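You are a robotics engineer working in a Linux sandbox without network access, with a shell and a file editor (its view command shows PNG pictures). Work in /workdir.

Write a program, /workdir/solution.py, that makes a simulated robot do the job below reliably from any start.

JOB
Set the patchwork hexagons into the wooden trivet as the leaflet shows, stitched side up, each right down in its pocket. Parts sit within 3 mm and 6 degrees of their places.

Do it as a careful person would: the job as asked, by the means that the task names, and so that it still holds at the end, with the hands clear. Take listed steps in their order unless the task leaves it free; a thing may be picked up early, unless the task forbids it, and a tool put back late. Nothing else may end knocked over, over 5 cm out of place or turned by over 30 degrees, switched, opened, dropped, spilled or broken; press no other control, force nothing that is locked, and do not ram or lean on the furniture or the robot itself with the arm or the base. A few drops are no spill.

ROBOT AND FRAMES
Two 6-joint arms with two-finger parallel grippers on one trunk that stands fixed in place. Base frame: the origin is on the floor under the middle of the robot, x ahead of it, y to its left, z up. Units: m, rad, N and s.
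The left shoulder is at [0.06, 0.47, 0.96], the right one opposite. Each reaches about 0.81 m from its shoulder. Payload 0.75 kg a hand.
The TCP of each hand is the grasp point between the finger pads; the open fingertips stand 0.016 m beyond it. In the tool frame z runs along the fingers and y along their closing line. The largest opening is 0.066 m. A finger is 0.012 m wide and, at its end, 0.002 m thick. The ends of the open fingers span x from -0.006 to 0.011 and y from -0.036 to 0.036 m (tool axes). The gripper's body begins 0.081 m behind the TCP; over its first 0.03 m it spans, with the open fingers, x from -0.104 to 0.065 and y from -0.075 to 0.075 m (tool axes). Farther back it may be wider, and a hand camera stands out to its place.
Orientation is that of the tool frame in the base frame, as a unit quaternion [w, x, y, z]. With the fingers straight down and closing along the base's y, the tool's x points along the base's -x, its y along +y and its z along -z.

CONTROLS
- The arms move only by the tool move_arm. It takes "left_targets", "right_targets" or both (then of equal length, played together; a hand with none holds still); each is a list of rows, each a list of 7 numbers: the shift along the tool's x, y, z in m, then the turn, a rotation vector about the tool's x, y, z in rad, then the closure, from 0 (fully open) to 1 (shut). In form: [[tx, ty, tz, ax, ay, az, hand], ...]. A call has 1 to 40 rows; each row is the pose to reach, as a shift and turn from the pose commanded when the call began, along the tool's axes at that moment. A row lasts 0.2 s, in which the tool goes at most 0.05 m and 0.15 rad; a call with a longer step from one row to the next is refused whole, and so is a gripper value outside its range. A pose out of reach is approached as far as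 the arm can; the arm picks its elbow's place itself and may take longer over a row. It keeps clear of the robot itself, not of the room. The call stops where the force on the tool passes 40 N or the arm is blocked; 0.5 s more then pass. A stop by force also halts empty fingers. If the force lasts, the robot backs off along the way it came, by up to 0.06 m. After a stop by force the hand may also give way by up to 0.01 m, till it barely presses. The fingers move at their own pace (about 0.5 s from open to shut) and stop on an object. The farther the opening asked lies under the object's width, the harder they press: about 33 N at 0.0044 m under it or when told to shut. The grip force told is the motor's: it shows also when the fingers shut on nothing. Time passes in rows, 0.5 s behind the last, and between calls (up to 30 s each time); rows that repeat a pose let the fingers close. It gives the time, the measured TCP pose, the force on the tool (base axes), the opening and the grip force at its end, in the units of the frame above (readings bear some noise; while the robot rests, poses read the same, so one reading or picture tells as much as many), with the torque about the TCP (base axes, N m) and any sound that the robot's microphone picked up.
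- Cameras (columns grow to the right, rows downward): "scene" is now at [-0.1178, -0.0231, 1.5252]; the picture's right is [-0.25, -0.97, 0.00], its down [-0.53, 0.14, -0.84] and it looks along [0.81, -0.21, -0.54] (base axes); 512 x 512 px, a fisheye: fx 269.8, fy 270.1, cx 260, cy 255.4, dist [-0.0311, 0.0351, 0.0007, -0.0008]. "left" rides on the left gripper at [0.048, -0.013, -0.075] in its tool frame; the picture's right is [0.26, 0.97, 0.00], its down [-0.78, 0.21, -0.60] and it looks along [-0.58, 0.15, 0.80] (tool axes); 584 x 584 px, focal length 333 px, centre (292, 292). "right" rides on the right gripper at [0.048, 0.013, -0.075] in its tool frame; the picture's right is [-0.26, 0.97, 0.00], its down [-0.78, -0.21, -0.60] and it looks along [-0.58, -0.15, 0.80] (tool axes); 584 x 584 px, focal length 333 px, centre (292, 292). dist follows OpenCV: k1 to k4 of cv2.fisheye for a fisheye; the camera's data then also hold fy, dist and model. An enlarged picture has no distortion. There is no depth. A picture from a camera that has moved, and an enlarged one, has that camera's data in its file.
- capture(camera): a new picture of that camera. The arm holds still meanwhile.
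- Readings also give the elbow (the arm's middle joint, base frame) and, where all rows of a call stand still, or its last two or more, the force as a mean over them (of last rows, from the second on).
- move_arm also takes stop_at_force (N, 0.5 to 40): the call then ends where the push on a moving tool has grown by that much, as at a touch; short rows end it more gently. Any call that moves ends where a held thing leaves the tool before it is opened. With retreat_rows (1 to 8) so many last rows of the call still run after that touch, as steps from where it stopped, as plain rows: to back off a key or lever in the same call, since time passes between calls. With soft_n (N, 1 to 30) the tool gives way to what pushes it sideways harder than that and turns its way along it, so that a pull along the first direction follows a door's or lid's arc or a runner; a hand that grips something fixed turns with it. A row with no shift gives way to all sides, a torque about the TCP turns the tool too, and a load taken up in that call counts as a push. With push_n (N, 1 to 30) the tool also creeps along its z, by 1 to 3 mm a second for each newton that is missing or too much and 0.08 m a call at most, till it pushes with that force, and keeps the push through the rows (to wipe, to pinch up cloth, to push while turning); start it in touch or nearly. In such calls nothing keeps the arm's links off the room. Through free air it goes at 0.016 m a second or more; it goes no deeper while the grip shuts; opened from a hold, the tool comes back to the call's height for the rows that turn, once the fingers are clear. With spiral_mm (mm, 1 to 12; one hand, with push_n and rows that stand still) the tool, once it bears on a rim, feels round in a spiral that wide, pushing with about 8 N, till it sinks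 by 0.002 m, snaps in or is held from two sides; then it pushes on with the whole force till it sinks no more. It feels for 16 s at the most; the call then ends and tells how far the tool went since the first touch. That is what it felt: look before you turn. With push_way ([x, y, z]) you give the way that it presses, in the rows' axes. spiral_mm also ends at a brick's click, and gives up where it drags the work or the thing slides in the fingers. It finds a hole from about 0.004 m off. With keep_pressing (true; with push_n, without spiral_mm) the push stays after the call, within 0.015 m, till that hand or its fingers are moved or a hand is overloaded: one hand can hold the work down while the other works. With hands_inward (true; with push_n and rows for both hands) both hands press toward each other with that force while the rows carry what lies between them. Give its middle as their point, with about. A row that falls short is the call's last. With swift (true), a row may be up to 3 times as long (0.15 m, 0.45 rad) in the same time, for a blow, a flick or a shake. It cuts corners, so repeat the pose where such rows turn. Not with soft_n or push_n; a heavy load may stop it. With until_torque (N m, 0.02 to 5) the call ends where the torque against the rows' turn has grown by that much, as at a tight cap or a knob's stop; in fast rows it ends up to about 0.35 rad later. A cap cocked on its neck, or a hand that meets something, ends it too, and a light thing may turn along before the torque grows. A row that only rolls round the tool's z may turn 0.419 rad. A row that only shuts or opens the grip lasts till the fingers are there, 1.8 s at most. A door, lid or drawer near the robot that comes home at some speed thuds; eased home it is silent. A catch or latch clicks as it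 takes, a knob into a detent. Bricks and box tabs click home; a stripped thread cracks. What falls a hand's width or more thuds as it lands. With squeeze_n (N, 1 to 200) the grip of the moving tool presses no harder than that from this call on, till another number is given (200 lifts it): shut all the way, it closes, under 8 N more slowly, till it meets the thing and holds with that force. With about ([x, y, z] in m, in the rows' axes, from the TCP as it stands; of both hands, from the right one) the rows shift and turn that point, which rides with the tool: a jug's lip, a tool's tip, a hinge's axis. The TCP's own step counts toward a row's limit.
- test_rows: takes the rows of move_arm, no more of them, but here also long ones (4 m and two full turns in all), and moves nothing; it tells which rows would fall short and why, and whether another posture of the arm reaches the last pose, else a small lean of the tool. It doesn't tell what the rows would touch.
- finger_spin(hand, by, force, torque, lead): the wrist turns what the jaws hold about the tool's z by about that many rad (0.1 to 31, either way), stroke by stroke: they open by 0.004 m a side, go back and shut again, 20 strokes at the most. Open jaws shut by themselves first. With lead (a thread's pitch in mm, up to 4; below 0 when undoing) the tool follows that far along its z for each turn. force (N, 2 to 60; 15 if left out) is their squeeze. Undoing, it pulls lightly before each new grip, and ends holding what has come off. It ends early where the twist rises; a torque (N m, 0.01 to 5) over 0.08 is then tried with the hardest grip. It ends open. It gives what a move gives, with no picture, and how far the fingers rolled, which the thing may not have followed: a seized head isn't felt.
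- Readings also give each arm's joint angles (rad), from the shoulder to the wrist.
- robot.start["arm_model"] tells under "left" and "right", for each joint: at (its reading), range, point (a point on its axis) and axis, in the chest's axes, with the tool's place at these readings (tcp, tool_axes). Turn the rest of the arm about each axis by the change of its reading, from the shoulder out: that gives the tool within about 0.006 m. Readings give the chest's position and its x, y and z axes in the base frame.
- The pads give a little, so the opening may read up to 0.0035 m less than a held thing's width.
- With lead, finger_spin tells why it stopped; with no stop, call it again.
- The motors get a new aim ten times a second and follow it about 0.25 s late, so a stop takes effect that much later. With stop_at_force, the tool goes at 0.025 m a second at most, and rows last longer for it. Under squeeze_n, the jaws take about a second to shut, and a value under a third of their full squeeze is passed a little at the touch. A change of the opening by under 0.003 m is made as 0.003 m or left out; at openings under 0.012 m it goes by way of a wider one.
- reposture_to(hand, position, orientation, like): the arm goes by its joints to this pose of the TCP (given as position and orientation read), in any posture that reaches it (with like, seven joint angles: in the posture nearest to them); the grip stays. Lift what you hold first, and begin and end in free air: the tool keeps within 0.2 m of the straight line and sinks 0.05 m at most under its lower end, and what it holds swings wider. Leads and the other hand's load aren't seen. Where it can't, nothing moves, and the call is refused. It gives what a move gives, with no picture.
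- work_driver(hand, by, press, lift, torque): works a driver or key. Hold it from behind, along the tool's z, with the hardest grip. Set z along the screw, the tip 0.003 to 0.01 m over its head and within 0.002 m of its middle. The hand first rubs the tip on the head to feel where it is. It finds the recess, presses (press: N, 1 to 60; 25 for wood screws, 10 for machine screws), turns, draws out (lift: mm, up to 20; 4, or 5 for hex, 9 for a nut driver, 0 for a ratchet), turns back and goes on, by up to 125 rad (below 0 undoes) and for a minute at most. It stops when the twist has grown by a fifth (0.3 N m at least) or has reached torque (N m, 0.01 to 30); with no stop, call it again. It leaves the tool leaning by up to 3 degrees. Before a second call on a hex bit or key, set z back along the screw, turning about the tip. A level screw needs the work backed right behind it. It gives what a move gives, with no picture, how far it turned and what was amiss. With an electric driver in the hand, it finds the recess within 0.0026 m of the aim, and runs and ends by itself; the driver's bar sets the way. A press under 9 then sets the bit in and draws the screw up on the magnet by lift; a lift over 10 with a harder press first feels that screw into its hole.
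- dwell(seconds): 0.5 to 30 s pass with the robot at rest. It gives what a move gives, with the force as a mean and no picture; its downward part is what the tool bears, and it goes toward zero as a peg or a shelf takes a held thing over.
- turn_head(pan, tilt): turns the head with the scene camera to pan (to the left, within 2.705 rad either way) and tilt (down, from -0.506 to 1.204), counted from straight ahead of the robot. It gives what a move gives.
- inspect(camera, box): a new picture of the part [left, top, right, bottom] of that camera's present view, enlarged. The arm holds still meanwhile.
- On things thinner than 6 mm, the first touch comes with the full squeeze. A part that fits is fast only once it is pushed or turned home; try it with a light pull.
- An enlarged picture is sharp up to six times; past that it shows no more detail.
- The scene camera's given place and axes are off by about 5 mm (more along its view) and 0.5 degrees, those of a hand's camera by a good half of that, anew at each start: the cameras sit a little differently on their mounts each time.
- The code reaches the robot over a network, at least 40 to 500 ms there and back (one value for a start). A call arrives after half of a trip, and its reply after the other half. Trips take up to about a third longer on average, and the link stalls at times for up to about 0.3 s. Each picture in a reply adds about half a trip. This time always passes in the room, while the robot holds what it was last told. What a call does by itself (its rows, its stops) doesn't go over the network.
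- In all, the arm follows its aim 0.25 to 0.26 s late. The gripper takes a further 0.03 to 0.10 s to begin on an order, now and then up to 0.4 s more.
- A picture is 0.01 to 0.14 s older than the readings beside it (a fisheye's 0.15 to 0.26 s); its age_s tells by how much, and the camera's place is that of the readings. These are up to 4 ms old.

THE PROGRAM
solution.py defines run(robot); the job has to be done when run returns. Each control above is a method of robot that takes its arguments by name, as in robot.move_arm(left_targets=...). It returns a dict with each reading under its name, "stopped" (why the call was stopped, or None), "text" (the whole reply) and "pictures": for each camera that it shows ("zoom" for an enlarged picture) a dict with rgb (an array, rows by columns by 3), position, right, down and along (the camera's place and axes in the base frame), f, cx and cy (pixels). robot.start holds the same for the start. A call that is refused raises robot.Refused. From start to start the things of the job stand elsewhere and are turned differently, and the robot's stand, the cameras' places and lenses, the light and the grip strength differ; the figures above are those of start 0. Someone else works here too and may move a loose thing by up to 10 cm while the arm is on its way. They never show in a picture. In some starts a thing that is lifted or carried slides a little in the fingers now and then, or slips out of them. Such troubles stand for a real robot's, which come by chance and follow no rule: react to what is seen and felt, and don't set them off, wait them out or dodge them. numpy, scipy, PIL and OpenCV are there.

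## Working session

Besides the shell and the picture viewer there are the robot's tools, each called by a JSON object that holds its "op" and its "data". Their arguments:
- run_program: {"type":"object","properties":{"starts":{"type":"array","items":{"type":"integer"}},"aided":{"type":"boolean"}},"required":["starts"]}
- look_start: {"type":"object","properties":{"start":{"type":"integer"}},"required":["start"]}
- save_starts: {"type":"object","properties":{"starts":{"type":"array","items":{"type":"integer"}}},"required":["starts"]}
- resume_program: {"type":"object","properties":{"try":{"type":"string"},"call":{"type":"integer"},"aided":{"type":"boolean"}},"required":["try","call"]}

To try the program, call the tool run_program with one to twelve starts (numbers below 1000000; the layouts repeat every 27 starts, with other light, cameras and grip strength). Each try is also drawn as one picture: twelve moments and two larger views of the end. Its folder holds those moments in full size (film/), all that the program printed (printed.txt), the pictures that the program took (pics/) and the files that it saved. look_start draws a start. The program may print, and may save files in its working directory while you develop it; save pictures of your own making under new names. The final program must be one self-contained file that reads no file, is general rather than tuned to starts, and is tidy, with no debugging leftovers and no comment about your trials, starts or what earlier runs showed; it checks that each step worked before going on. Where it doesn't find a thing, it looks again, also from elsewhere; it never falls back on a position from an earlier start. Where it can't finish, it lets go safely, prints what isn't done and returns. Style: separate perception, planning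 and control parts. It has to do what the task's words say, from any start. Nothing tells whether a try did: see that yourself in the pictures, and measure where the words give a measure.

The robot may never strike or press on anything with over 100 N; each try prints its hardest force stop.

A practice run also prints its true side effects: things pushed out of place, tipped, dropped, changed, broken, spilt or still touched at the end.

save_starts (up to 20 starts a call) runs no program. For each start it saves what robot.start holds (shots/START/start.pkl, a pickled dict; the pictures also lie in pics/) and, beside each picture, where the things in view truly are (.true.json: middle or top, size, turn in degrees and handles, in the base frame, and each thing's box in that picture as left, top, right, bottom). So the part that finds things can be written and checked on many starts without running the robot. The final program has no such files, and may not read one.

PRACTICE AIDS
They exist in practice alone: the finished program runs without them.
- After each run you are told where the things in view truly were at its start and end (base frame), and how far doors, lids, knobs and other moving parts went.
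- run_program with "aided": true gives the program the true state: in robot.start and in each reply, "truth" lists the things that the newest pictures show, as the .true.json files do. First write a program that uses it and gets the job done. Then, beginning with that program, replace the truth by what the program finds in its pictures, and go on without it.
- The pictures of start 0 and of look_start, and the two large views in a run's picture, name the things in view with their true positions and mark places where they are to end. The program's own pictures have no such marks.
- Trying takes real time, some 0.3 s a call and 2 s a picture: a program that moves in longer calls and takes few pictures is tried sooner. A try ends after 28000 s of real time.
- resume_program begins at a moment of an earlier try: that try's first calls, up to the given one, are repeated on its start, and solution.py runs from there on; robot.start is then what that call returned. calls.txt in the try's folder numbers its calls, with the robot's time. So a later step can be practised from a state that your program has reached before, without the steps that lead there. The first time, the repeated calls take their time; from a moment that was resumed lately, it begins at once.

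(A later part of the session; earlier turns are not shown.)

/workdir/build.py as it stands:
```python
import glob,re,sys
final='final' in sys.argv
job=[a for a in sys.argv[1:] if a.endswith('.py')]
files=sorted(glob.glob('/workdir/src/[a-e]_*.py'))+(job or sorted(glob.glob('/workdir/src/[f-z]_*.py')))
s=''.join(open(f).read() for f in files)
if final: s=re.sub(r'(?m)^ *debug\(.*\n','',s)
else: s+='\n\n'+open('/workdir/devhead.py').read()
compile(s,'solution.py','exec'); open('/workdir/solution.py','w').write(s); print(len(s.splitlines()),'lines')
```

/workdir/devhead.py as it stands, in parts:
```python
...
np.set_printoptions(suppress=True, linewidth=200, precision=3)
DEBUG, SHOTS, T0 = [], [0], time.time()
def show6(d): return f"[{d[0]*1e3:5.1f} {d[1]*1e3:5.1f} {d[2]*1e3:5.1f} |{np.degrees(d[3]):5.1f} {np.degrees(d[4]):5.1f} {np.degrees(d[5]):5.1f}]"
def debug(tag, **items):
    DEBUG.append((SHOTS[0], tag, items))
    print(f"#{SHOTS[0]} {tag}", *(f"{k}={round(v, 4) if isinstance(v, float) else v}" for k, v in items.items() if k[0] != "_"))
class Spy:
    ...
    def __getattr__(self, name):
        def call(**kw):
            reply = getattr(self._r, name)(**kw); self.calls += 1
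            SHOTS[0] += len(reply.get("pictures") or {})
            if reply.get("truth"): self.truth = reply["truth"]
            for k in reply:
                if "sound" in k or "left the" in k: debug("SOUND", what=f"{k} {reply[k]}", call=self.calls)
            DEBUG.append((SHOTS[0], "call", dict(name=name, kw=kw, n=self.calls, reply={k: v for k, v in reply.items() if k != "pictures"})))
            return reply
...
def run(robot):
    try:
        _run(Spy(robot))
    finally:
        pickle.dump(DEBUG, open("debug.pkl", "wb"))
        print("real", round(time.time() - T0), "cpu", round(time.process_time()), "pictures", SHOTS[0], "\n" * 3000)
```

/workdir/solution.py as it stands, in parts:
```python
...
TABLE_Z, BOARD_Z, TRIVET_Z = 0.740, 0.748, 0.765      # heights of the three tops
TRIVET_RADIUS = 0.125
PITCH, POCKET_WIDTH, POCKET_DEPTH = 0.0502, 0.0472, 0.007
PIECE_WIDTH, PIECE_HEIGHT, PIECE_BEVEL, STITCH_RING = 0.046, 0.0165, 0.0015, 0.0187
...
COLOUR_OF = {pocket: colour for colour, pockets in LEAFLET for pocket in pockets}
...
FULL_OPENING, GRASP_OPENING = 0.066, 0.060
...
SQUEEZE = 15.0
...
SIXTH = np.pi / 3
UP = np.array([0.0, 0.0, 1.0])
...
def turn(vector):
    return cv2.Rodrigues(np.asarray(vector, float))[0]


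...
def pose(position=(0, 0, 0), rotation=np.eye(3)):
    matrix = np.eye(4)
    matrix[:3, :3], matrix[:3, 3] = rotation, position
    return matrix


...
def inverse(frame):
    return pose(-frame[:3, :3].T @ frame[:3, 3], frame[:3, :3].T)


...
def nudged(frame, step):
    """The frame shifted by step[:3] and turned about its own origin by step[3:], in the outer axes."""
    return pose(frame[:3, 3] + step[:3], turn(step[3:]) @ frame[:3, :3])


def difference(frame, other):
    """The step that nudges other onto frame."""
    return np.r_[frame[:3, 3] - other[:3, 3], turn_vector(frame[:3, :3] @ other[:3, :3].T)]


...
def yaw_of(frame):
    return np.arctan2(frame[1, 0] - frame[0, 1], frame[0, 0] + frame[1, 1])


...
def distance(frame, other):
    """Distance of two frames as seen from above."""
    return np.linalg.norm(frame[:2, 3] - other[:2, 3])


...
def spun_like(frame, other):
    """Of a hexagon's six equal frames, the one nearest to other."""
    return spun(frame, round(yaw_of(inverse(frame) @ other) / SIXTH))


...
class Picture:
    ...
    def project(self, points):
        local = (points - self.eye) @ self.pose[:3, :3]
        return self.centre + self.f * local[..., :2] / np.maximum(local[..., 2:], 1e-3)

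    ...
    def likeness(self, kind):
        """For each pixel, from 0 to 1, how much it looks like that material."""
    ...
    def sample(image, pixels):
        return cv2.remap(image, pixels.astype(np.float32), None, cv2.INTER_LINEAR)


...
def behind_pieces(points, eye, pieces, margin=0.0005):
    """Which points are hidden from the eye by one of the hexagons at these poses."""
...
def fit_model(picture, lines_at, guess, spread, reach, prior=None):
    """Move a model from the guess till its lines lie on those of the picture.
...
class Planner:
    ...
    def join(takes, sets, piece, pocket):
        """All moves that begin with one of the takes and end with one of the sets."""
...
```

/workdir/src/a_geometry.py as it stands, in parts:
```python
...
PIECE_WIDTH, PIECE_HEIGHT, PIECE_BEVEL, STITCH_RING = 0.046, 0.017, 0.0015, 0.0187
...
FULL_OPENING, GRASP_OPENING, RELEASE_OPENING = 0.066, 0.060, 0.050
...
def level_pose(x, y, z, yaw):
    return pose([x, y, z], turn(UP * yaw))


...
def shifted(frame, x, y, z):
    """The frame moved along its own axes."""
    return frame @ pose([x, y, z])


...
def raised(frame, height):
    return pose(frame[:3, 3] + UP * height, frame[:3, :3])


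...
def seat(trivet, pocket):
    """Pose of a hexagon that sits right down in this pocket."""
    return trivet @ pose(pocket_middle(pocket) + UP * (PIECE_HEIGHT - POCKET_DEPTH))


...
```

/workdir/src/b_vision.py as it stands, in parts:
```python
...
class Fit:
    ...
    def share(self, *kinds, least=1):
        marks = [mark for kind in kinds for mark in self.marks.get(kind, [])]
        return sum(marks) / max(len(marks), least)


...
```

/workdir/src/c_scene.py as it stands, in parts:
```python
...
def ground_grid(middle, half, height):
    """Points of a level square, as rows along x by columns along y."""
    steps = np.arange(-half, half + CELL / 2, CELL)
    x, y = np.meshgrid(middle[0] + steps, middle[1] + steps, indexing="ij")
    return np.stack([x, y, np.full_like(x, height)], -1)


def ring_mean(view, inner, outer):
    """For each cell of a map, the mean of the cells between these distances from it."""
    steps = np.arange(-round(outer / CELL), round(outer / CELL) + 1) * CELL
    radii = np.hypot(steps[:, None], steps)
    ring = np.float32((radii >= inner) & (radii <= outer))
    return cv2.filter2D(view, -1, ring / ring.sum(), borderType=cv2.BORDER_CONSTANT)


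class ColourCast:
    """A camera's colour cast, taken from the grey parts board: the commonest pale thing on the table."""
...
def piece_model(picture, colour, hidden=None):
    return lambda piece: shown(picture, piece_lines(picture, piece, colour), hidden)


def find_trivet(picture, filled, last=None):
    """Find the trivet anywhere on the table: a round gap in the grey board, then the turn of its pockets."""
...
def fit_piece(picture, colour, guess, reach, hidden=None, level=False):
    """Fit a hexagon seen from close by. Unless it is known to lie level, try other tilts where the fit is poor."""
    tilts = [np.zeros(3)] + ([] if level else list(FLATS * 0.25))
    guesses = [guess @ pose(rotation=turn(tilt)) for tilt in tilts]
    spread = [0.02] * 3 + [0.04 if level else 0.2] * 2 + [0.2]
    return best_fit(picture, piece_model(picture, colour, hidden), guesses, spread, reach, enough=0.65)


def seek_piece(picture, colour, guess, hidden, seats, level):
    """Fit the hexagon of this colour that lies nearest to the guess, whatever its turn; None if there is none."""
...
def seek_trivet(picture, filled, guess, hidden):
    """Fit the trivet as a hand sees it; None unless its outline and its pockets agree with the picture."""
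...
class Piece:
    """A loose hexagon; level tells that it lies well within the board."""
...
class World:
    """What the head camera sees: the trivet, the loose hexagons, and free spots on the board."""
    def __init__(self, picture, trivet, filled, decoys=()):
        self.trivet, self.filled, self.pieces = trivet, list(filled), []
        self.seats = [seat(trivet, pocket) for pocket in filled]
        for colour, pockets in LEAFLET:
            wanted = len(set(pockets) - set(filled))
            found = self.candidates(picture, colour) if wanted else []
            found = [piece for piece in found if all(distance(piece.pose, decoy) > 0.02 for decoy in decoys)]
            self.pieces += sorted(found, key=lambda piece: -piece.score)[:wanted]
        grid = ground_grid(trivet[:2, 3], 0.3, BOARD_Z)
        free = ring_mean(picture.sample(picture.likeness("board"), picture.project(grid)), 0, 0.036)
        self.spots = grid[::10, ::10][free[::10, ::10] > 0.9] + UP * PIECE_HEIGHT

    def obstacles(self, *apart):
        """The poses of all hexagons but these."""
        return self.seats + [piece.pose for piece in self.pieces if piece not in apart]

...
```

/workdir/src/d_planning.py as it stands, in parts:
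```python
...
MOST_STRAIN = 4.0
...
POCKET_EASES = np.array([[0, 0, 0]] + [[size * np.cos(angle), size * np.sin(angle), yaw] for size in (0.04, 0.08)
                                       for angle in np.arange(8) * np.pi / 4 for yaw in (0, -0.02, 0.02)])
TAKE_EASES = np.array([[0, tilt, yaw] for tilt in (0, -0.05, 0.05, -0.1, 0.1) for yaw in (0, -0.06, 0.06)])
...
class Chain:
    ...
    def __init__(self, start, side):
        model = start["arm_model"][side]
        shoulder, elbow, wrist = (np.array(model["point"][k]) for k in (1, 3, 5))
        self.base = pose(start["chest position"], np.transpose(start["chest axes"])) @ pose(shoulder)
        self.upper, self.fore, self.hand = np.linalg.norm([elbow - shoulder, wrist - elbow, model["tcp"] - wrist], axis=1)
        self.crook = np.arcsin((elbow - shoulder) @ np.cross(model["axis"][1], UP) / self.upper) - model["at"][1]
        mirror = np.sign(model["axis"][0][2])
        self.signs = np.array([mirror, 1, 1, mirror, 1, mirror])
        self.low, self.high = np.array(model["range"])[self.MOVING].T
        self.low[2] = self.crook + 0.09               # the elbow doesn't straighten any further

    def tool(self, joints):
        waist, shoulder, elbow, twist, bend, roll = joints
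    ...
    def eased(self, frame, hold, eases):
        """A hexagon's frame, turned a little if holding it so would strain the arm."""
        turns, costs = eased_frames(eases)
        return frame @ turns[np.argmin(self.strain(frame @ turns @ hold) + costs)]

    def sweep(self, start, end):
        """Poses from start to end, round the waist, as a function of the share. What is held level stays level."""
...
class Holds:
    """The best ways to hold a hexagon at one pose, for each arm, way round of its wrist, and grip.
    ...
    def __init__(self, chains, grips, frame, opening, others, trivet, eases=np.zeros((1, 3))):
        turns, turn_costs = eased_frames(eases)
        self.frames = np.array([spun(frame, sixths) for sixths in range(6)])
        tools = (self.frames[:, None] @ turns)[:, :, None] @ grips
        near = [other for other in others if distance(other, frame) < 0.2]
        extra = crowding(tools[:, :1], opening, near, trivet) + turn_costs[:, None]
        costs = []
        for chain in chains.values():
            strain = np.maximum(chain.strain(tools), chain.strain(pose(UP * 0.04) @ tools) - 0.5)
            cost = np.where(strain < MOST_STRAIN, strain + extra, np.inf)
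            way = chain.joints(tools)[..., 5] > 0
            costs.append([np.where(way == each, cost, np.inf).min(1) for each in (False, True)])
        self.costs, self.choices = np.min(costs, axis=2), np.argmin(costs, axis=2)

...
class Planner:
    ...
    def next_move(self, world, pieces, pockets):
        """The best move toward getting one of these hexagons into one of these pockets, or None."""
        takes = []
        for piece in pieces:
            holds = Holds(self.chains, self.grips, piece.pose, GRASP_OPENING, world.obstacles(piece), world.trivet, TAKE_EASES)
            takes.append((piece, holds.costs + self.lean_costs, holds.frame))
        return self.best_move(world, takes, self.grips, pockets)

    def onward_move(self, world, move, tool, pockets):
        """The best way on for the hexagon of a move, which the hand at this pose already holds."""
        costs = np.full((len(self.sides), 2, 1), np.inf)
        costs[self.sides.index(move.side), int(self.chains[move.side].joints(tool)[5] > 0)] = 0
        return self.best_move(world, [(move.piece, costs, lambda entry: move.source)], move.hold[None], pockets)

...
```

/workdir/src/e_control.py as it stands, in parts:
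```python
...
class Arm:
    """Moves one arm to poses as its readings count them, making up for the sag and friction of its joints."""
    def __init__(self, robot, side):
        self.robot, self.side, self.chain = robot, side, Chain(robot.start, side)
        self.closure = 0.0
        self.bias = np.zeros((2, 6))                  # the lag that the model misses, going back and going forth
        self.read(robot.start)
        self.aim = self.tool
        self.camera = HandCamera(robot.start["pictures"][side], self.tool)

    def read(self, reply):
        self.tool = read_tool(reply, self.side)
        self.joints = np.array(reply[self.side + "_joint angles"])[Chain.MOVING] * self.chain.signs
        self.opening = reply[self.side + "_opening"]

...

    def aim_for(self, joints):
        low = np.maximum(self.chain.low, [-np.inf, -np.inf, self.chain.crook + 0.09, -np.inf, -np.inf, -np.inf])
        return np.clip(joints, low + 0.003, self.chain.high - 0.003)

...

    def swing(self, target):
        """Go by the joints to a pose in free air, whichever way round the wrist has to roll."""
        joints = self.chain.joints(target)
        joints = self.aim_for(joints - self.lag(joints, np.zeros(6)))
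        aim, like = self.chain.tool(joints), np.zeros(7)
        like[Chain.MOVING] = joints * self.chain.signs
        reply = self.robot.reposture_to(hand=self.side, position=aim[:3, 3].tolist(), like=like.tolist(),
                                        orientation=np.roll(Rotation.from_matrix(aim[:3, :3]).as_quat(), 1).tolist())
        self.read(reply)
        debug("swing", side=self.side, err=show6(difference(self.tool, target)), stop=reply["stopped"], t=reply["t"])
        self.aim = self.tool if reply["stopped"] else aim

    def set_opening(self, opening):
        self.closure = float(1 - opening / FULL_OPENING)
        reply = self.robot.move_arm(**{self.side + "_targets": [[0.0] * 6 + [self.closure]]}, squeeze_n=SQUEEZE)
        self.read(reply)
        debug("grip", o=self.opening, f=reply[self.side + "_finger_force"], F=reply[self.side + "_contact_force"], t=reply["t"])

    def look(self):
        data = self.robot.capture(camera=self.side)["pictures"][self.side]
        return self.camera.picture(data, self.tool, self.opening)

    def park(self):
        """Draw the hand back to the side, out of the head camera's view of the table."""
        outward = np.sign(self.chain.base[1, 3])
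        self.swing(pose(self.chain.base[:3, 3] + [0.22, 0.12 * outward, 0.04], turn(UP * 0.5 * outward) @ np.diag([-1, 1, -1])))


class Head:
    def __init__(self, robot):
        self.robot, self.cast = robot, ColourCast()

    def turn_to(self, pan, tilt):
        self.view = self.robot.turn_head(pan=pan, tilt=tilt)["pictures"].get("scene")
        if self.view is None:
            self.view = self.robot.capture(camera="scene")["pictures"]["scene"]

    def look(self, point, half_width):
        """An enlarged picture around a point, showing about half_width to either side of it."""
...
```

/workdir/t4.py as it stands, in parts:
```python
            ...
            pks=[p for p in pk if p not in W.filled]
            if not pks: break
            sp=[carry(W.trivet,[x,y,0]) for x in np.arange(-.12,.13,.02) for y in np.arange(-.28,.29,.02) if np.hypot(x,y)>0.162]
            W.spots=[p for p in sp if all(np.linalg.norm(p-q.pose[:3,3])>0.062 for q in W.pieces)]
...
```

```bash
cd /workdir && sed -i 's/if not pks: break/if not pks or len(out)>24: break/' t4.py && export OMP_NUM_THREADS=1; timeout 200 python -u t4.py
```

```text
0 [0.56 0.05] rR37:2.0* pR28:1.8* bL33:1.1 1.2
1 [ 0.56 -0.06] yL40:2.0* pL28:1.9* bL42:0.7 bR42:1.4 1.0
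2 [0.51 0.05] rR40:0.7 0.5
3 [0.46 0.15] rR37:1.6* bL22:0.8 gL22:0.7 0.8
4 [0.51 0.09] rR37:2.3* bL22:0.7 gL22:0.7 0.8
5 [0.56 0.05] rR37:2.5* bL33:0.9 0.8
6 [0.51 0.1 ] rR37:1.6* bL28:0.8 0.8
7 [0.51 0.05] rR40:0.7 gL28:0.7 0.5
8 [0.55 0.04] rR33:1.7* bL33:1.1 0.8
9 [0.52 0.1 ] rR37:1.7* bL22:0.7 0.9
10 [0.51 0.1 ] rR28:1.5* 0.8
11 [0.51 0.1 ] rR37:1.6* bL22:0.7 gR28:0.7 0.9
12 [0.51 0.1 ] rR42:2.0* 0.8
13 [0.51 0.08] rR28:1.5* gL28:0.7 0.8
14 [0.51 0.05] rR40:0.7 gL28:0.7 0.5
15 [0.56 0.  ] yL40:1.8* pL42:0.9 bR33:0.7 0.8
16 [0.46 0.05] bL22:0.7 gL22:0.9 0.5
17 [0.51 0.1 ] rR28:1.5* pR28:1.8* 1.2
18 [0.46 0.1 ] rR28:1.5* bL22:0.8 gL22:1.2 0.8
19 [0.51 0.05] rR40:1.3 gL28:0.7 0.5
20 [0.51 0.  ]  0.5
21 [0.51 0.  ]  0.5
22 [0.46 0.13] rR28:1.5* bL22:0.8 gL22:0.8 0.8
23 [0.52 0.09] rR37:11.7* rR28:11.5* rR28:11.5* rR28:11.5* rR28:11.5* rR28:11.5* rR28:11.5* rR28:11.5* rR28:11.5* rR28:11.5* rR28:11.5* rR28:11.5* rR28:11.5* rR28:11.5* rR28:11.5* rR28:11.5* rR28:11.5* rR28:11.5* rR28:11.5* rR28:11.5* rR28:11.5* rR28:11.5* 4.8
24 [0.56 0.05] yL37:1.0 rR37:2.0* bL33:0.9 0.7
25 [0.51 0.1 ] rR28:1.5* 0.7
26 [0.51 0.04]  0.5
```

```bash
cd /workdir && cat >> t4.py <<'E'
if len(sys.argv)>1:
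    W.seats=W.seats[:3]; print(W.trivet, W.filled)
    h=Holds(ch,P.grips,raised(seat(W.trivet,(0,1)),.004),PIECE_WIDTH,W.seats,W.trivet,POCKET_EASES); print(h.costs)
    for sp in W.spots:
        c=np.min([Holds(ch,P.grips,level_pose(*sp,y),GRASP_OPENING,[],W.trivet).costs for y in np.radians([0,15,30,45])],0)
        if c[0].min()<9 and c[1].min()<9: print(sp,c.min(2).ravel())
E
sed -i 's/len(out)>24/len(out)>19/' t4.py; export OMP_NUM_THREADS=1; timeout 200 python -u t4.py 23 | cut -c1-150
```

```text
23 [0.52 0.09] rR37:11.7* rR28:11.5* rR28:11.5* rR28:11.5* rR28:11.5* rR28:11.5* rR28:11.5* rR28:11.5* rR28:11.5* rR28:11.5* rR28:11.5* rR28:11.5* rR2
[[ 0.9986 -0.0523  0.      0.515 ]
 [ 0.0523  0.9986  0.      0.09  ]
 [ 0.      0.      1.      0.765 ]
 [ 0.      0.      0.      1.    ]] [(0.5, 0), (-0.5, 0), (0, -1)]
[[[0.     0.     0.     0.     0.     0.0022 0.0155 0.0396]
  [0.408  0.408  0.408  0.3327 0.277  0.2472 0.2327 0.2506]]

 [[   inf    inf    inf    inf    inf    inf    inf    inf]
  [   inf    inf    inf    inf    inf    inf    inf    inf]]]
```

```bash
cd /workdir && python - <<'E'
p='/workdir/src/c_scene.py'; s=open(p).read()
i=s.index("        grid = ground_grid(trivet[:2, 3], 0.3, BOARD_Z)"); j=s.index("    def obstacles")
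s=s[:i]+'''        grid = ground_grid(trivet[:2, 3], 0.26, BOARD_Z)
        board = picture.sample(picture.likeness("board"), picture.project(grid))
        free = (ring_mean(board, 0, 0.016) > 0.9) & (ring_mean(board, 0, 0.03) > 0.75)
        free &= np.linalg.norm(grid - trivet[:3, 3], axis=-1) > TRIVET_RADIUS + 0.036
        for piece in self.pieces:
            free &= np.linalg.norm(grid[..., :2] - piece.pose[:2, 3], axis=-1) > 0.064
        self.spots = grid[::7, ::7][free[::7, ::7]] + UP * PIECE_HEIGHT

    def on_trivet(self, piece):
        return distance(piece.pose, self.trivet) < TRIVET_RADIUS + 0.01

'''+s[j:]
open(p,'w').write(s)
p='/workdir/src/d_planning.py'; s=open(p).read()
s=s.replace('''        self.low[2] = self.crook + 0.09               # the elbow doesn't straighten any further
''','''        self.low[2] = self.crook + 0.09               # the elbow doesn't straighten any further
        self.sight = np.zeros(6)                      # from the trivet as the head sees it to where this arm finds it
''')
s=s.replace('''            strain = np.maximum(chain.strain(tools), chain.strain(pose(UP * 0.04) @ tools) - 0.5)
            cost = np.where(strain < MOST_STRAIN, strain + extra, np.inf)
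            way = chain.joints(tools)[..., 5] > 0
''','''            seen = nudged(frame, chain.sight * (distance(frame, trivet) < 0.2)) @ inverse(frame) @ tools
            strain = np.maximum(chain.strain(seen), chain.strain(pose(UP * 0.04) @ seen) - 0.5)
            cost = np.where(strain < MOST_STRAIN, strain + extra, np.inf)
            way = chain.joints(seen)[..., 5] > 0
''')
open(p,'w').write(s)

p='/workdir/src/e_control.py'; s=open(p).read()
i=s.index("    def aim_for"); j=s.index("    def swing")
s=s[:i]+'''    def within_range(self, joints):
        return np.clip(joints, self.chain.low + 0.003, self.chain.high - 0.003)

    def holds_piece(self):
        return self.closure > 0.9 and PIECE_WIDTH - 0.006 < self.opening < PIECE_WIDTH + 0.004

    def send(self, aims, opening=None):
        """Run through these joint aims, one in 0.2 s, and change the opening after the first two.

        Returns whether the arm went the whole way.
        """
        steps, joints = [], self.chain.joints(self.aim)
        for number, ahead in enumerate(aims):
            if opening is not None and number >= min(2, len(aims) - 1):
                self.closure = float(1 - opening / FULL_OPENING)
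            step = difference(self.chain.tool(ahead), self.chain.tool(joints))
            count = int(max(np.linalg.norm(step[:3]) / 0.045, np.linalg.norm(step[3:]) / 0.135)) + 1
            steps += [(self.chain.tool(joints + (ahead - joints) * (k + 1) / count), self.closure) for k in range(count)]
            joints = ahead
        for first in range(0, len(steps), 40):
            batch = steps[first:first + 40]
            rows = [difference(inverse(self.aim) @ aim, pose()).tolist() + [closure] for aim, closure in batch]
            reply = self.robot.move_arm(**{self.side + "_targets": rows}, squeeze_n=SQUEEZE)
            self.read(reply)
            if reply["stopped"] or any("out of reach" in key for key in reply):
                debug("STOP", text=reply["text"][:400].replace("\\n", " "), stopped=reply["stopped"])
                self.aim = self.tool
                return False
            self.aim = batch[-1][0]
        return True

    def follow(self, path, opening=None, touching=False):
        """Lead the tool through these poses. Unless it is touching something, the joints' lag is learnt from it."""
        joints, way, aims = self.joints, np.zeros(6), []
        offset, lag = joints - self.chain.joints(self.tool), joints - self.chain.joints(self.aim)
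        for ahead in self.chain.joints(np.array(path)) + offset:
            moving = np.abs(ahead - joints) > 0.0005
            joints, way = np.where(moving, ahead, joints), np.where(moving, np.sign(ahead - joints), way)
            lag = np.where(moving, self.lag(ahead, way), lag)
            aims.append(self.within_range(joints - lag))
        debug("pre", _d=dict(before=self.joints, aim=aims[-1], want=joints, way=way, bias=self.bias.copy(), touching=touching))
        arrived = self.send(aims, opening)
        debug("move", side=self.side[0], n=len(aims), err=show6(difference(self.tool, path[-1])), o=self.opening, _d=dict(q=self.joints, tool=self.tool, want=path[-1]))
        if arrived and not touching:
            for joint in np.flatnonzero(way * np.isclose(aims[-1], joints - lag)):
                self.bias[int(way[joint] > 0), joint] += 0.5 * np.clip(self.joints[joint] - joints[joint], -0.006, 0.006)
        return arrived

    def path(self, *targets):
        """Poses that lead from here through the targets, slowing down toward each."""
        path, start = [], self.tool
        for target in targets:
            step = difference(target, start)
            count = int(1.5 * max(np.linalg.norm(step[:3]) / 0.03, np.linalg.norm(step[3:]) / 0.11)) + 1
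            between = self.chain.sweep(start, target)
            path += [between(np.sin(np.pi / 2 * (k + 1) / count)) for k in range(count)]
            start = target
        return path

    def go(self, *targets, opening=None, touching=False):
        return self.follow(self.path(*targets), opening, touching)

    def settle(self, target):
        """Go to the target, and again while the readings say that the tool is not there."""
        for _ in range(3):
            if not self.go(target):
                return False
            miss = difference(target, self.tool)
            if abs(miss[2]) < 0.0012 and np.linalg.norm(miss[:2]) < 0.003:
                break
        return True

    def shut(self):
        self.send([self.chain.joints(self.aim)], opening=0.0)
        debug("shut", o=self.opening)

    def let_go(self):
        """Take the load off the arm, so that it doesn't spring, and open the fingers a little."""
        slack = self.within_range(self.joints - self.lag(self.joints, np.zeros(6)))
        self.send([slack, slack], opening=RELEASE_OPENING)

'''+s[j:]
s=s.replace("self.aim_for(joints - self.lag(joints, np.zeros(6)))","self.within_range(joints - self.lag(joints, np.zeros(6)))")
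i=s.index("    def set_opening"); j=s.index("    def look(self):")
s=s[:i]+s[j:]
s=s.replace('''debug("swing", side=self.side, err=show6(difference(self.tool, target)), stop=reply["stopped"], t=reply["t"])''','''debug("swing", side=self.side[0], stop=reply["stopped"], t=reply["t"])''')
s=s.replace('''        self.view = self.robot.turn_head(pan=pan, tilt=tilt)["pictures"].get("scene")
        if self.view is None:
            self.view = self.robot.capture(camera="scene")["pictures"]["scene"]
''','''        if (pan, tilt) != self.bearing:
            self.robot.turn_head(pan=pan, tilt=tilt)
            self.bearing, self.view = (pan, tilt), self.robot.capture(camera="scene")["pictures"]["scene"]
''').replace("self.robot, self.cast = robot, ColourCast()\n","self.robot, self.cast = robot, ColourCast()\n        self.bearing = self.view = None\n")
open(p,'w').write(s)
p='/workdir/devhead.py'; s=open(p).read()
s=s.replace("reply = getattr(self._r, name)(**kw); self.calls += 1","t0 = time.time(); reply = getattr(self._r, name)(**kw); self.calls += 1; COST.setdefault(name, []).append(time.time() - t0)")
s=s.replace("DEBUG, SHOTS, T0 = [], [0], time.time()","DEBUG, SHOTS, T0, COST = [], [0], time.time(), {}")
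s=s.replace('''        print("real",''','''        print({k: (len(v), round(sum(v))) for k, v in COST.items()})
        print("real",''')
s=s.replace('''    print(f"#{SHOTS[0]} {tag}",''','''    if tag != "pre": print(f"#{SHOTS[0]} {tag}",''').replace("round(v, 4)","round(float(v), 4)")
open(p,'w').write(s)
E
cat > src/f_job.py <<'E'


# ======================================================================================================
# The job
# ======================================================================================================

MOST_MOVES = 45
HOVER, STANDOFF, ENTRY = 0.036, 0.0115, 0.002         # heights of a held hexagon over its seat
TABLE_MIDDLE = np.array([0.52, 0.03, BOARD_Z])


def miss_of(piece, goal):
    """How a hexagon lies off its goal: the step in the goal's axes."""
    return difference(inverse(spun_like(goal, piece)) @ piece, pose())


def is_seated(miss):
    return np.linalg.norm(miss[:2]) < 0.002 and miss[2] < 0.002 and np.linalg.norm(miss[3:5]) < 0.075 and abs(miss[5]) < 0.07


class Job:
    def __init__(self, robot):
        self.arms = {side: Arm(robot, side) for side in ("left", "right")}
        self.head = Head(robot)
        self.planner = Planner({side: arm.chain for side, arm in self.arms.items()})
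        self.filled = []                              # pockets whose hexagons have been seen to sit
        self.misses = []                              # places where a hand's camera found no hexagon after all
        self.world = None

    def run(self):
        for arm in self.arms.values():
            arm.park()
        for _ in range(MOST_MOVES):
            if len(self.filled) == len(COLOUR_OF) and self.check_pattern():
                return
            move = self.plan()
            if move is None:
                break
            move = self.take(move)
            if move is not None:
                self.deliver(move)
            self.clear_hands()
        left = [COLOUR_OF[pocket] for pocket in COLOUR_OF if pocket not in self.filled]
        print("Not done. Hexagons not set:", ", ".join(left) or "none, but the pattern could not be confirmed")

    def step(self):
        """The colour of the leaflet's present step, and its empty pockets."""
        colour = next(COLOUR_OF[pocket] for pocket in COLOUR_OF if pocket not in self.filled)
        return colour, [pocket for pocket in COLOUR_OF if COLOUR_OF[pocket] == colour and pocket not in self.filled]

    def clear_hands(self):
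        for arm in self.arms.values():
            if not arm.parked:
                if arm.closure > 0:
                    arm.go(raised(arm.tool, 0.04), opening=FULL_OPENING, touching=True)
                arm.park()

    # -- Looking from afar -----------------------------------------------------------------------------

    def views(self):
        """Pictures of the table: the usual one, then closer ones from elsewhere."""
        for pan, aside, half_width in ((0.07, 0, 0.56), (0.4, 0.2, 0.4), (-0.3, -0.2, 0.4), (0.07, 0, 0.8)):
            self.head.turn_to(pan, 0.8)
            yield self.head.look(TABLE_MIDDLE + [0, aside, 0], half_width)

    def survey(self, picture):
        fit = find_trivet(picture, self.filled, self.world and self.world.trivet)
        if fit.score < 0.2:
            return False
        decoys = [place for place in self.misses if sum(distance(place, other) < 0.02 for other in self.misses) > 1]
        self.world = World(picture, fit.pose, self.filled, decoys)
        debug("survey", tv=fit.pose[:2, 3], yaw=np.degrees(yaw_of(fit.pose)).round(1), q=fit.score, p=" ".join(f"{p.colour[0]}{p.score:.2f}{'' if p.level else '~'}" for p in self.world.pieces), spots=len(self.world.spots))
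        return True

    def plan(self):
        colour, pockets = self.step()
        for picture in self.views():
            if self.survey(picture):
                pieces = [piece for piece in self.world.pieces if piece.colour == colour]
                pieces = [piece for piece in pieces if self.world.on_trivet(piece)] or pieces
                move = self.planner.next_move(self.world, pieces, pockets) if pieces else None
                if move is not None:
                    return move
        return None

    def check_pattern(self):
        """Look at the finished trivet from the head, and count a pocket as empty again if its hexagon doesn't sit."""
        picture = self.head.look(self.world.trivet[:3, 3], 0.17)
        trivet = find_trivet(picture, self.filled, self.world.trivet).pose
        seats = {pocket: seat(trivet, pocket) for pocket in self.filled}
        for pocket, goal in seats.items():
            others = [other for other in seats.values() if other is not goal]
            model = piece_model(picture, COLOUR_OF[pocket], lambda points: behind_pieces(points, picture.eye, others, -0.0005))
            fit = fit_model(picture, model, goal, [0.01, 0.01, 1e-4, 1e-3, 1e-3, 0.1], 0.004)
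            debug("check", pocket=pocket, miss=show6(miss_of(fit.pose, goal)), sc=fit.score)
            if distance(fit.pose, goal) > 0.0025 or fit.score < 0.12:
                self.filled.remove(pocket)
        return len(self.filled) == len(COLOUR_OF)

    # -- Looking from close by -------------------------------------------------------------------------

    def find_trivet_by(self, arm, view, piece):
        """The trivet as the arm finds it in this view, in which the hexagon at piece may cover some of it."""
        picture, hidden = view
        fit = seek_trivet(picture, self.filled, nudged(self.world.trivet, arm.chain.sight),
                          lambda points: hidden(points) | behind_pieces(points, picture.eye, [piece], 0.001))
        if fit is None:
            return None
        arm.chain.sight = difference(fit.pose, self.world.trivet)
        return fit.pose

    def find_piece_by(self, arm, piece, guess):
        """A look at a loose hexagon: the view, and the hexagon's pose as the arm finds it or None."""
        view = picture, hidden = arm.look()
        seats = [seat(nudged(self.world.trivet, arm.chain.sight), pocket) for pocket in self.filled]
        fit = seek_piece(picture, piece.colour, guess, hidden, seats, piece.level and distance(guess, piece.pose) < 0.03)
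        if fit is None:
            debug("NOPIECE")
            return view, None
        debug("piece", d=show6(difference(spun_like(fit.pose, guess), guess)), sc=fit.score, st=fit.share("stitch"), _d=(picture.pose, fit.pose, piece.colour))
        return view, spun_like(fit.pose, guess)

    def note_if_seated(self, piece, trivet):
        """Count the pocket as filled if the hexagon at this pose sits in one of the present step."""
        pocket = min(self.step()[1], key=lambda pocket: distance(seat(trivet, pocket), piece))
        miss = miss_of(piece, seat(trivet, pocket))
        debug("SEATED" if is_seated(miss) else "ASKEW", pocket=pocket, miss=show6(miss))
        if is_seated(miss):
            self.filled.append(pocket)
        return is_seated(miss)

    # -- Taking ----------------------------------------------------------------------------------------

    def approach(self, move):
        """Bring a hand over the hexagon and look. One that isn't lying level is planned anew from that look.

        Returns the move with its source as the arm finds it, or None if there is nothing to take.
        """
        piece = move.piece
        for again in (True, True, False):
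            arm = self.arms[move.side]
            debug("PLAN", side=move.side, lean=np.degrees(np.arccos(-move.hold[2, 2])), pocket=move.pocket, cost=move.cost, at=move.source[:3, 3], col=piece.colour)
            guess = pose(arm.chain.sight[:3]) @ move.source
            arm.swing(raised(arm.chain.eased(guess, move.hold, TAKE_EASES) @ move.hold, 0.055))
            view, source = self.find_piece_by(arm, piece, guess)
            if source is None:
                self.misses.append(piece.pose)
                return None
            trivet = self.find_trivet_by(arm, view, source) if self.world.on_trivet(piece) else None
            if trivet is not None and self.note_if_seated(source, trivet):
                return None
            if again and not piece.level:
                piece.pose = nudged(source, -arm.chain.sight)
                if trivet is None:
                    piece.pose[2, 3] = move.source[2, 3]
                better = self.planner.next_move(self.world, [piece], self.step()[1])
                if better is None:
                    return None
                if better.side != move.side:
                    arm.park()
                if better.side != move.side or abs(yaw_of(inverse(better.source) @ source)) > SIXTH / 2:
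                    move = better
                    continue
                move = better
            move.source = source
            return move

    def take(self, move):
        """Grip the hexagon and lift it. Returns the move with the hold that came about, or None."""
        move = self.approach(move)
        if move is None:
            return None
        arm = self.arms[move.side]
        for _ in range(3):
            aim = arm.chain.eased(move.source, move.hold, TAKE_EASES)
            if not arm.go(shifted(aim, 0, 0, 0.03) @ move.hold, shifted(aim, 0, 0, 0.017) @ move.hold, opening=GRASP_OPENING):
                return None
            _, source = self.find_piece_by(arm, move.piece, move.source)
            if source is None:
                return None
            change, move.source = difference(source, move.source), source
            if np.linalg.norm(change[:3]) < 0.009 and np.linalg.norm(change[3:]) < 0.15:
                break
        else:
            return None
        if not arm.settle(arm.chain.eased(source, move.hold, TAKE_EASES) @ move.hold):
            return None
        arm.shut()
        if not arm.holds_piece():
            arm.send([arm.chain.joints(arm.aim)], opening=GRASP_OPENING)
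            return None
        move.hold = inverse(source) @ arm.tool
        rise = max(TRIVET_Z + PIECE_HEIGHT - POCKET_DEPTH + HOVER - move.piece.pose[2, 3], HOVER)
        arm.go(raised(arm.tool, rise), touching=True)
        return move if arm.holds_piece() else None

    # -- Setting ---------------------------------------------------------------------------------------

    def deliver(self, move):
        """Set the held hexagon where the move says. Where that can't be done, look from afar and think again."""
        arm = self.arms[move.side]
        lifted = arm.tool
        for _ in range(3):
            if move.pocket is None:
                return self.set_down(arm, move)
            if self.insert(arm, move) or not arm.holds_piece():
                return
            arm.go(raised(arm.tool, 0.03), raised(lifted, 0.01), touching=True)
            if not arm.holds_piece():
                return
            any(map(self.survey, self.views()))
            better = self.planner.onward_move(self.world, move, arm.tool, self.step()[1])
            if better is None:
                break
            move = better
        move.goal = spun_like(move.piece.pose, move.source)
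        self.set_down(arm, move)

    def look_at_held(self, arm, move):
        """Measure the hold anew. Returns the poses of the hexagon and, if it is found, of the trivet."""
        view = picture, _ = arm.look()
        guess = arm.tool @ inverse(move.hold)
        fit = fit_piece(picture, move.piece.colour, guess, 0.003)
        if fit.score < 0.4:
            fit = max(fit, fit_piece(picture, move.piece.colour, guess, 0.012), key=lambda fit: fit.score)
        piece = spun_like(fit.pose, guess)
        move.hold = inverse(piece) @ arm.tool
        trivet = self.find_trivet_by(arm, view, piece)
        debug("held", slip=show6(difference(inverse(guess) @ piece, pose())), sc=fit.score, st=fit.share("stitch"), sight=show6(arm.chain.sight), _d=(picture.pose, piece, move.piece.colour) + (() if trivet is None else (trivet, list(self.filled))))
        return piece, trivet

    def set_down(self, arm, move):
        """Lay the held hexagon on the board, to be gripped anew."""
        if not arm.go(raised(nudged(move.goal, arm.chain.sight) @ move.hold, 0.06)) or not arm.holds_piece():
            return
        self.look_at_held(arm, move)
        target = nudged(move.goal, arm.chain.sight) @ move.hold
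        target[:3, 3] = arm.tool[:3, 3] + turn(-arm.chain.sight[3:]) @ (target - arm.tool)[:3, 3]
        arm.go(raised(target, 0.025), raised(target, 0.008))
        for depth in (0.005, 0.011, 0.017, 0.023):
            if not arm.go(raised(target, -depth), touching=True) or arm.tool[2, 3] > target[2, 3] - depth + 0.0035:
                break
        arm.let_go()

    def insert(self, arm, move):
        """Steer the held hexagon into its pocket by the hand's camera and let go. Returns whether it was let go."""
        goal = spun_like(seat(nudged(self.world.trivet, arm.chain.sight), move.pocket), move.goal)
        arm.go(raised(arm.chain.eased(goal, move.hold, POCKET_EASES) @ move.hold, HOVER))
        rubs = 0
        for _ in range(12):
            if not arm.holds_piece():
                return False
            piece, trivet = self.look_at_held(arm, move)
            if trivet is None:
                return False
            goal = spun_like(seat(trivet, move.pocket), piece)
            miss = miss_of(piece, goal)
            debug("set", miss=show6(miss))
            aside, height = np.linalg.norm(miss[:2]), miss[2]
            if aside < 0.002 and height < 0.0047 or rubs > 3 and aside < 0.003 and height < POCKET_DEPTH:
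                self.release(arm, move, goal)
                return True
            tilted = inverse(goal) @ arm.chain.eased(goal, move.hold, POCKET_EASES)

            def tool_at(x, y, z):
                """The readings that bring the hexagon there; the arm truly moves level, however it reads its hand."""
                tool = shifted(goal, x, y, z) @ tilted @ move.hold
                tool[:3, 3] = arm.tool[:3, 3] + turn(-arm.chain.sight[3:]) @ (tool - arm.tool)[:3, 3]
                return tool
            if height > 0.018 or aside > 0.005:
                clear = max(min(height, 0.03), 0.024)
                arm.go(tool_at(*miss[:2], max(height, clear)), tool_at(0, 0, clear), tool_at(0, 0, STANDOFF))
            elif aside > 0.003 or np.linalg.norm(difference(piece, goal @ tilted)[3:]) > 0.07:
                arm.go(tool_at(0, 0, STANDOFF))
            else:
                radius = 0.0015 + 0.0004 * min(rubs, 3)
                circle = [tool_at(radius * np.cos(angle), radius * np.sin(angle), ENTRY) for angle in np.arange(7) * SIXTH + rubs]
                descent = [tool_at(0, 0, z) for z in (0.009, 0.006, ENTRY)]
                arm.follow(descent + circle + descent[-1:], touching=True)
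                rubs += 1
        return False

    def release(self, arm, move, goal):
        arm.let_go()
        arm.go(raised(arm.tool, 0.014), raised(arm.tool, 0.04), opening=FULL_OPENING, touching=True)
        view, piece = self.find_piece_by(arm, Piece(move.piece.colour, goal), goal)
        trivet = None if piece is None else self.find_trivet_by(arm, view, piece)
        if trivet is not None:
            self.note_if_seated(piece, trivet)


def run(robot):
    Job(robot).run()
E
python - <<'E'
p='/workdir/src/e_control.py'; s=open(p).read()
s=s.replace("        self.closure = 0.0\n","        self.closure, self.parked = 0.0, False\n")
s=s.replace('''        self.aim = self.tool if reply["stopped"] else aim
''','''        self.aim, self.parked = self.tool if reply["stopped"] else aim, False
''')
s=s.replace('''np.diag([-1, 1, -1])))
''','''np.diag([-1, 1, -1])))
        self.parked = True
''')
open(p,'w').write(s)
E
sed -i 's/np.arange(-.12,.13,.02) for y in np.arange(-.28,.29,.02) if np.hypot(x,y)>0.162/np.arange(-.138,.14,.014) for y in np.arange(-.252,.26,.014) if np.hypot(x,y)>0.16/' t4.py
export OMP_NUM_THREADS=1; timeout 200 python -u t4.py 23 5 24| cut -c1-150 | head -3; python build.py; python -m pyflakes solution.py 2>&1 | head
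```

```text
23 [0.52 0.09] rR37:1.7* gL28:0.7 1.0
5 [0.56 0.05] rR40:2.5* bL33:0.9 1.1
24 [0.56 0.05] yL37:1.0 rR40:2.0* bL33:0.9 1.0
1271 lines
python3.13: No module named pyflakes
```

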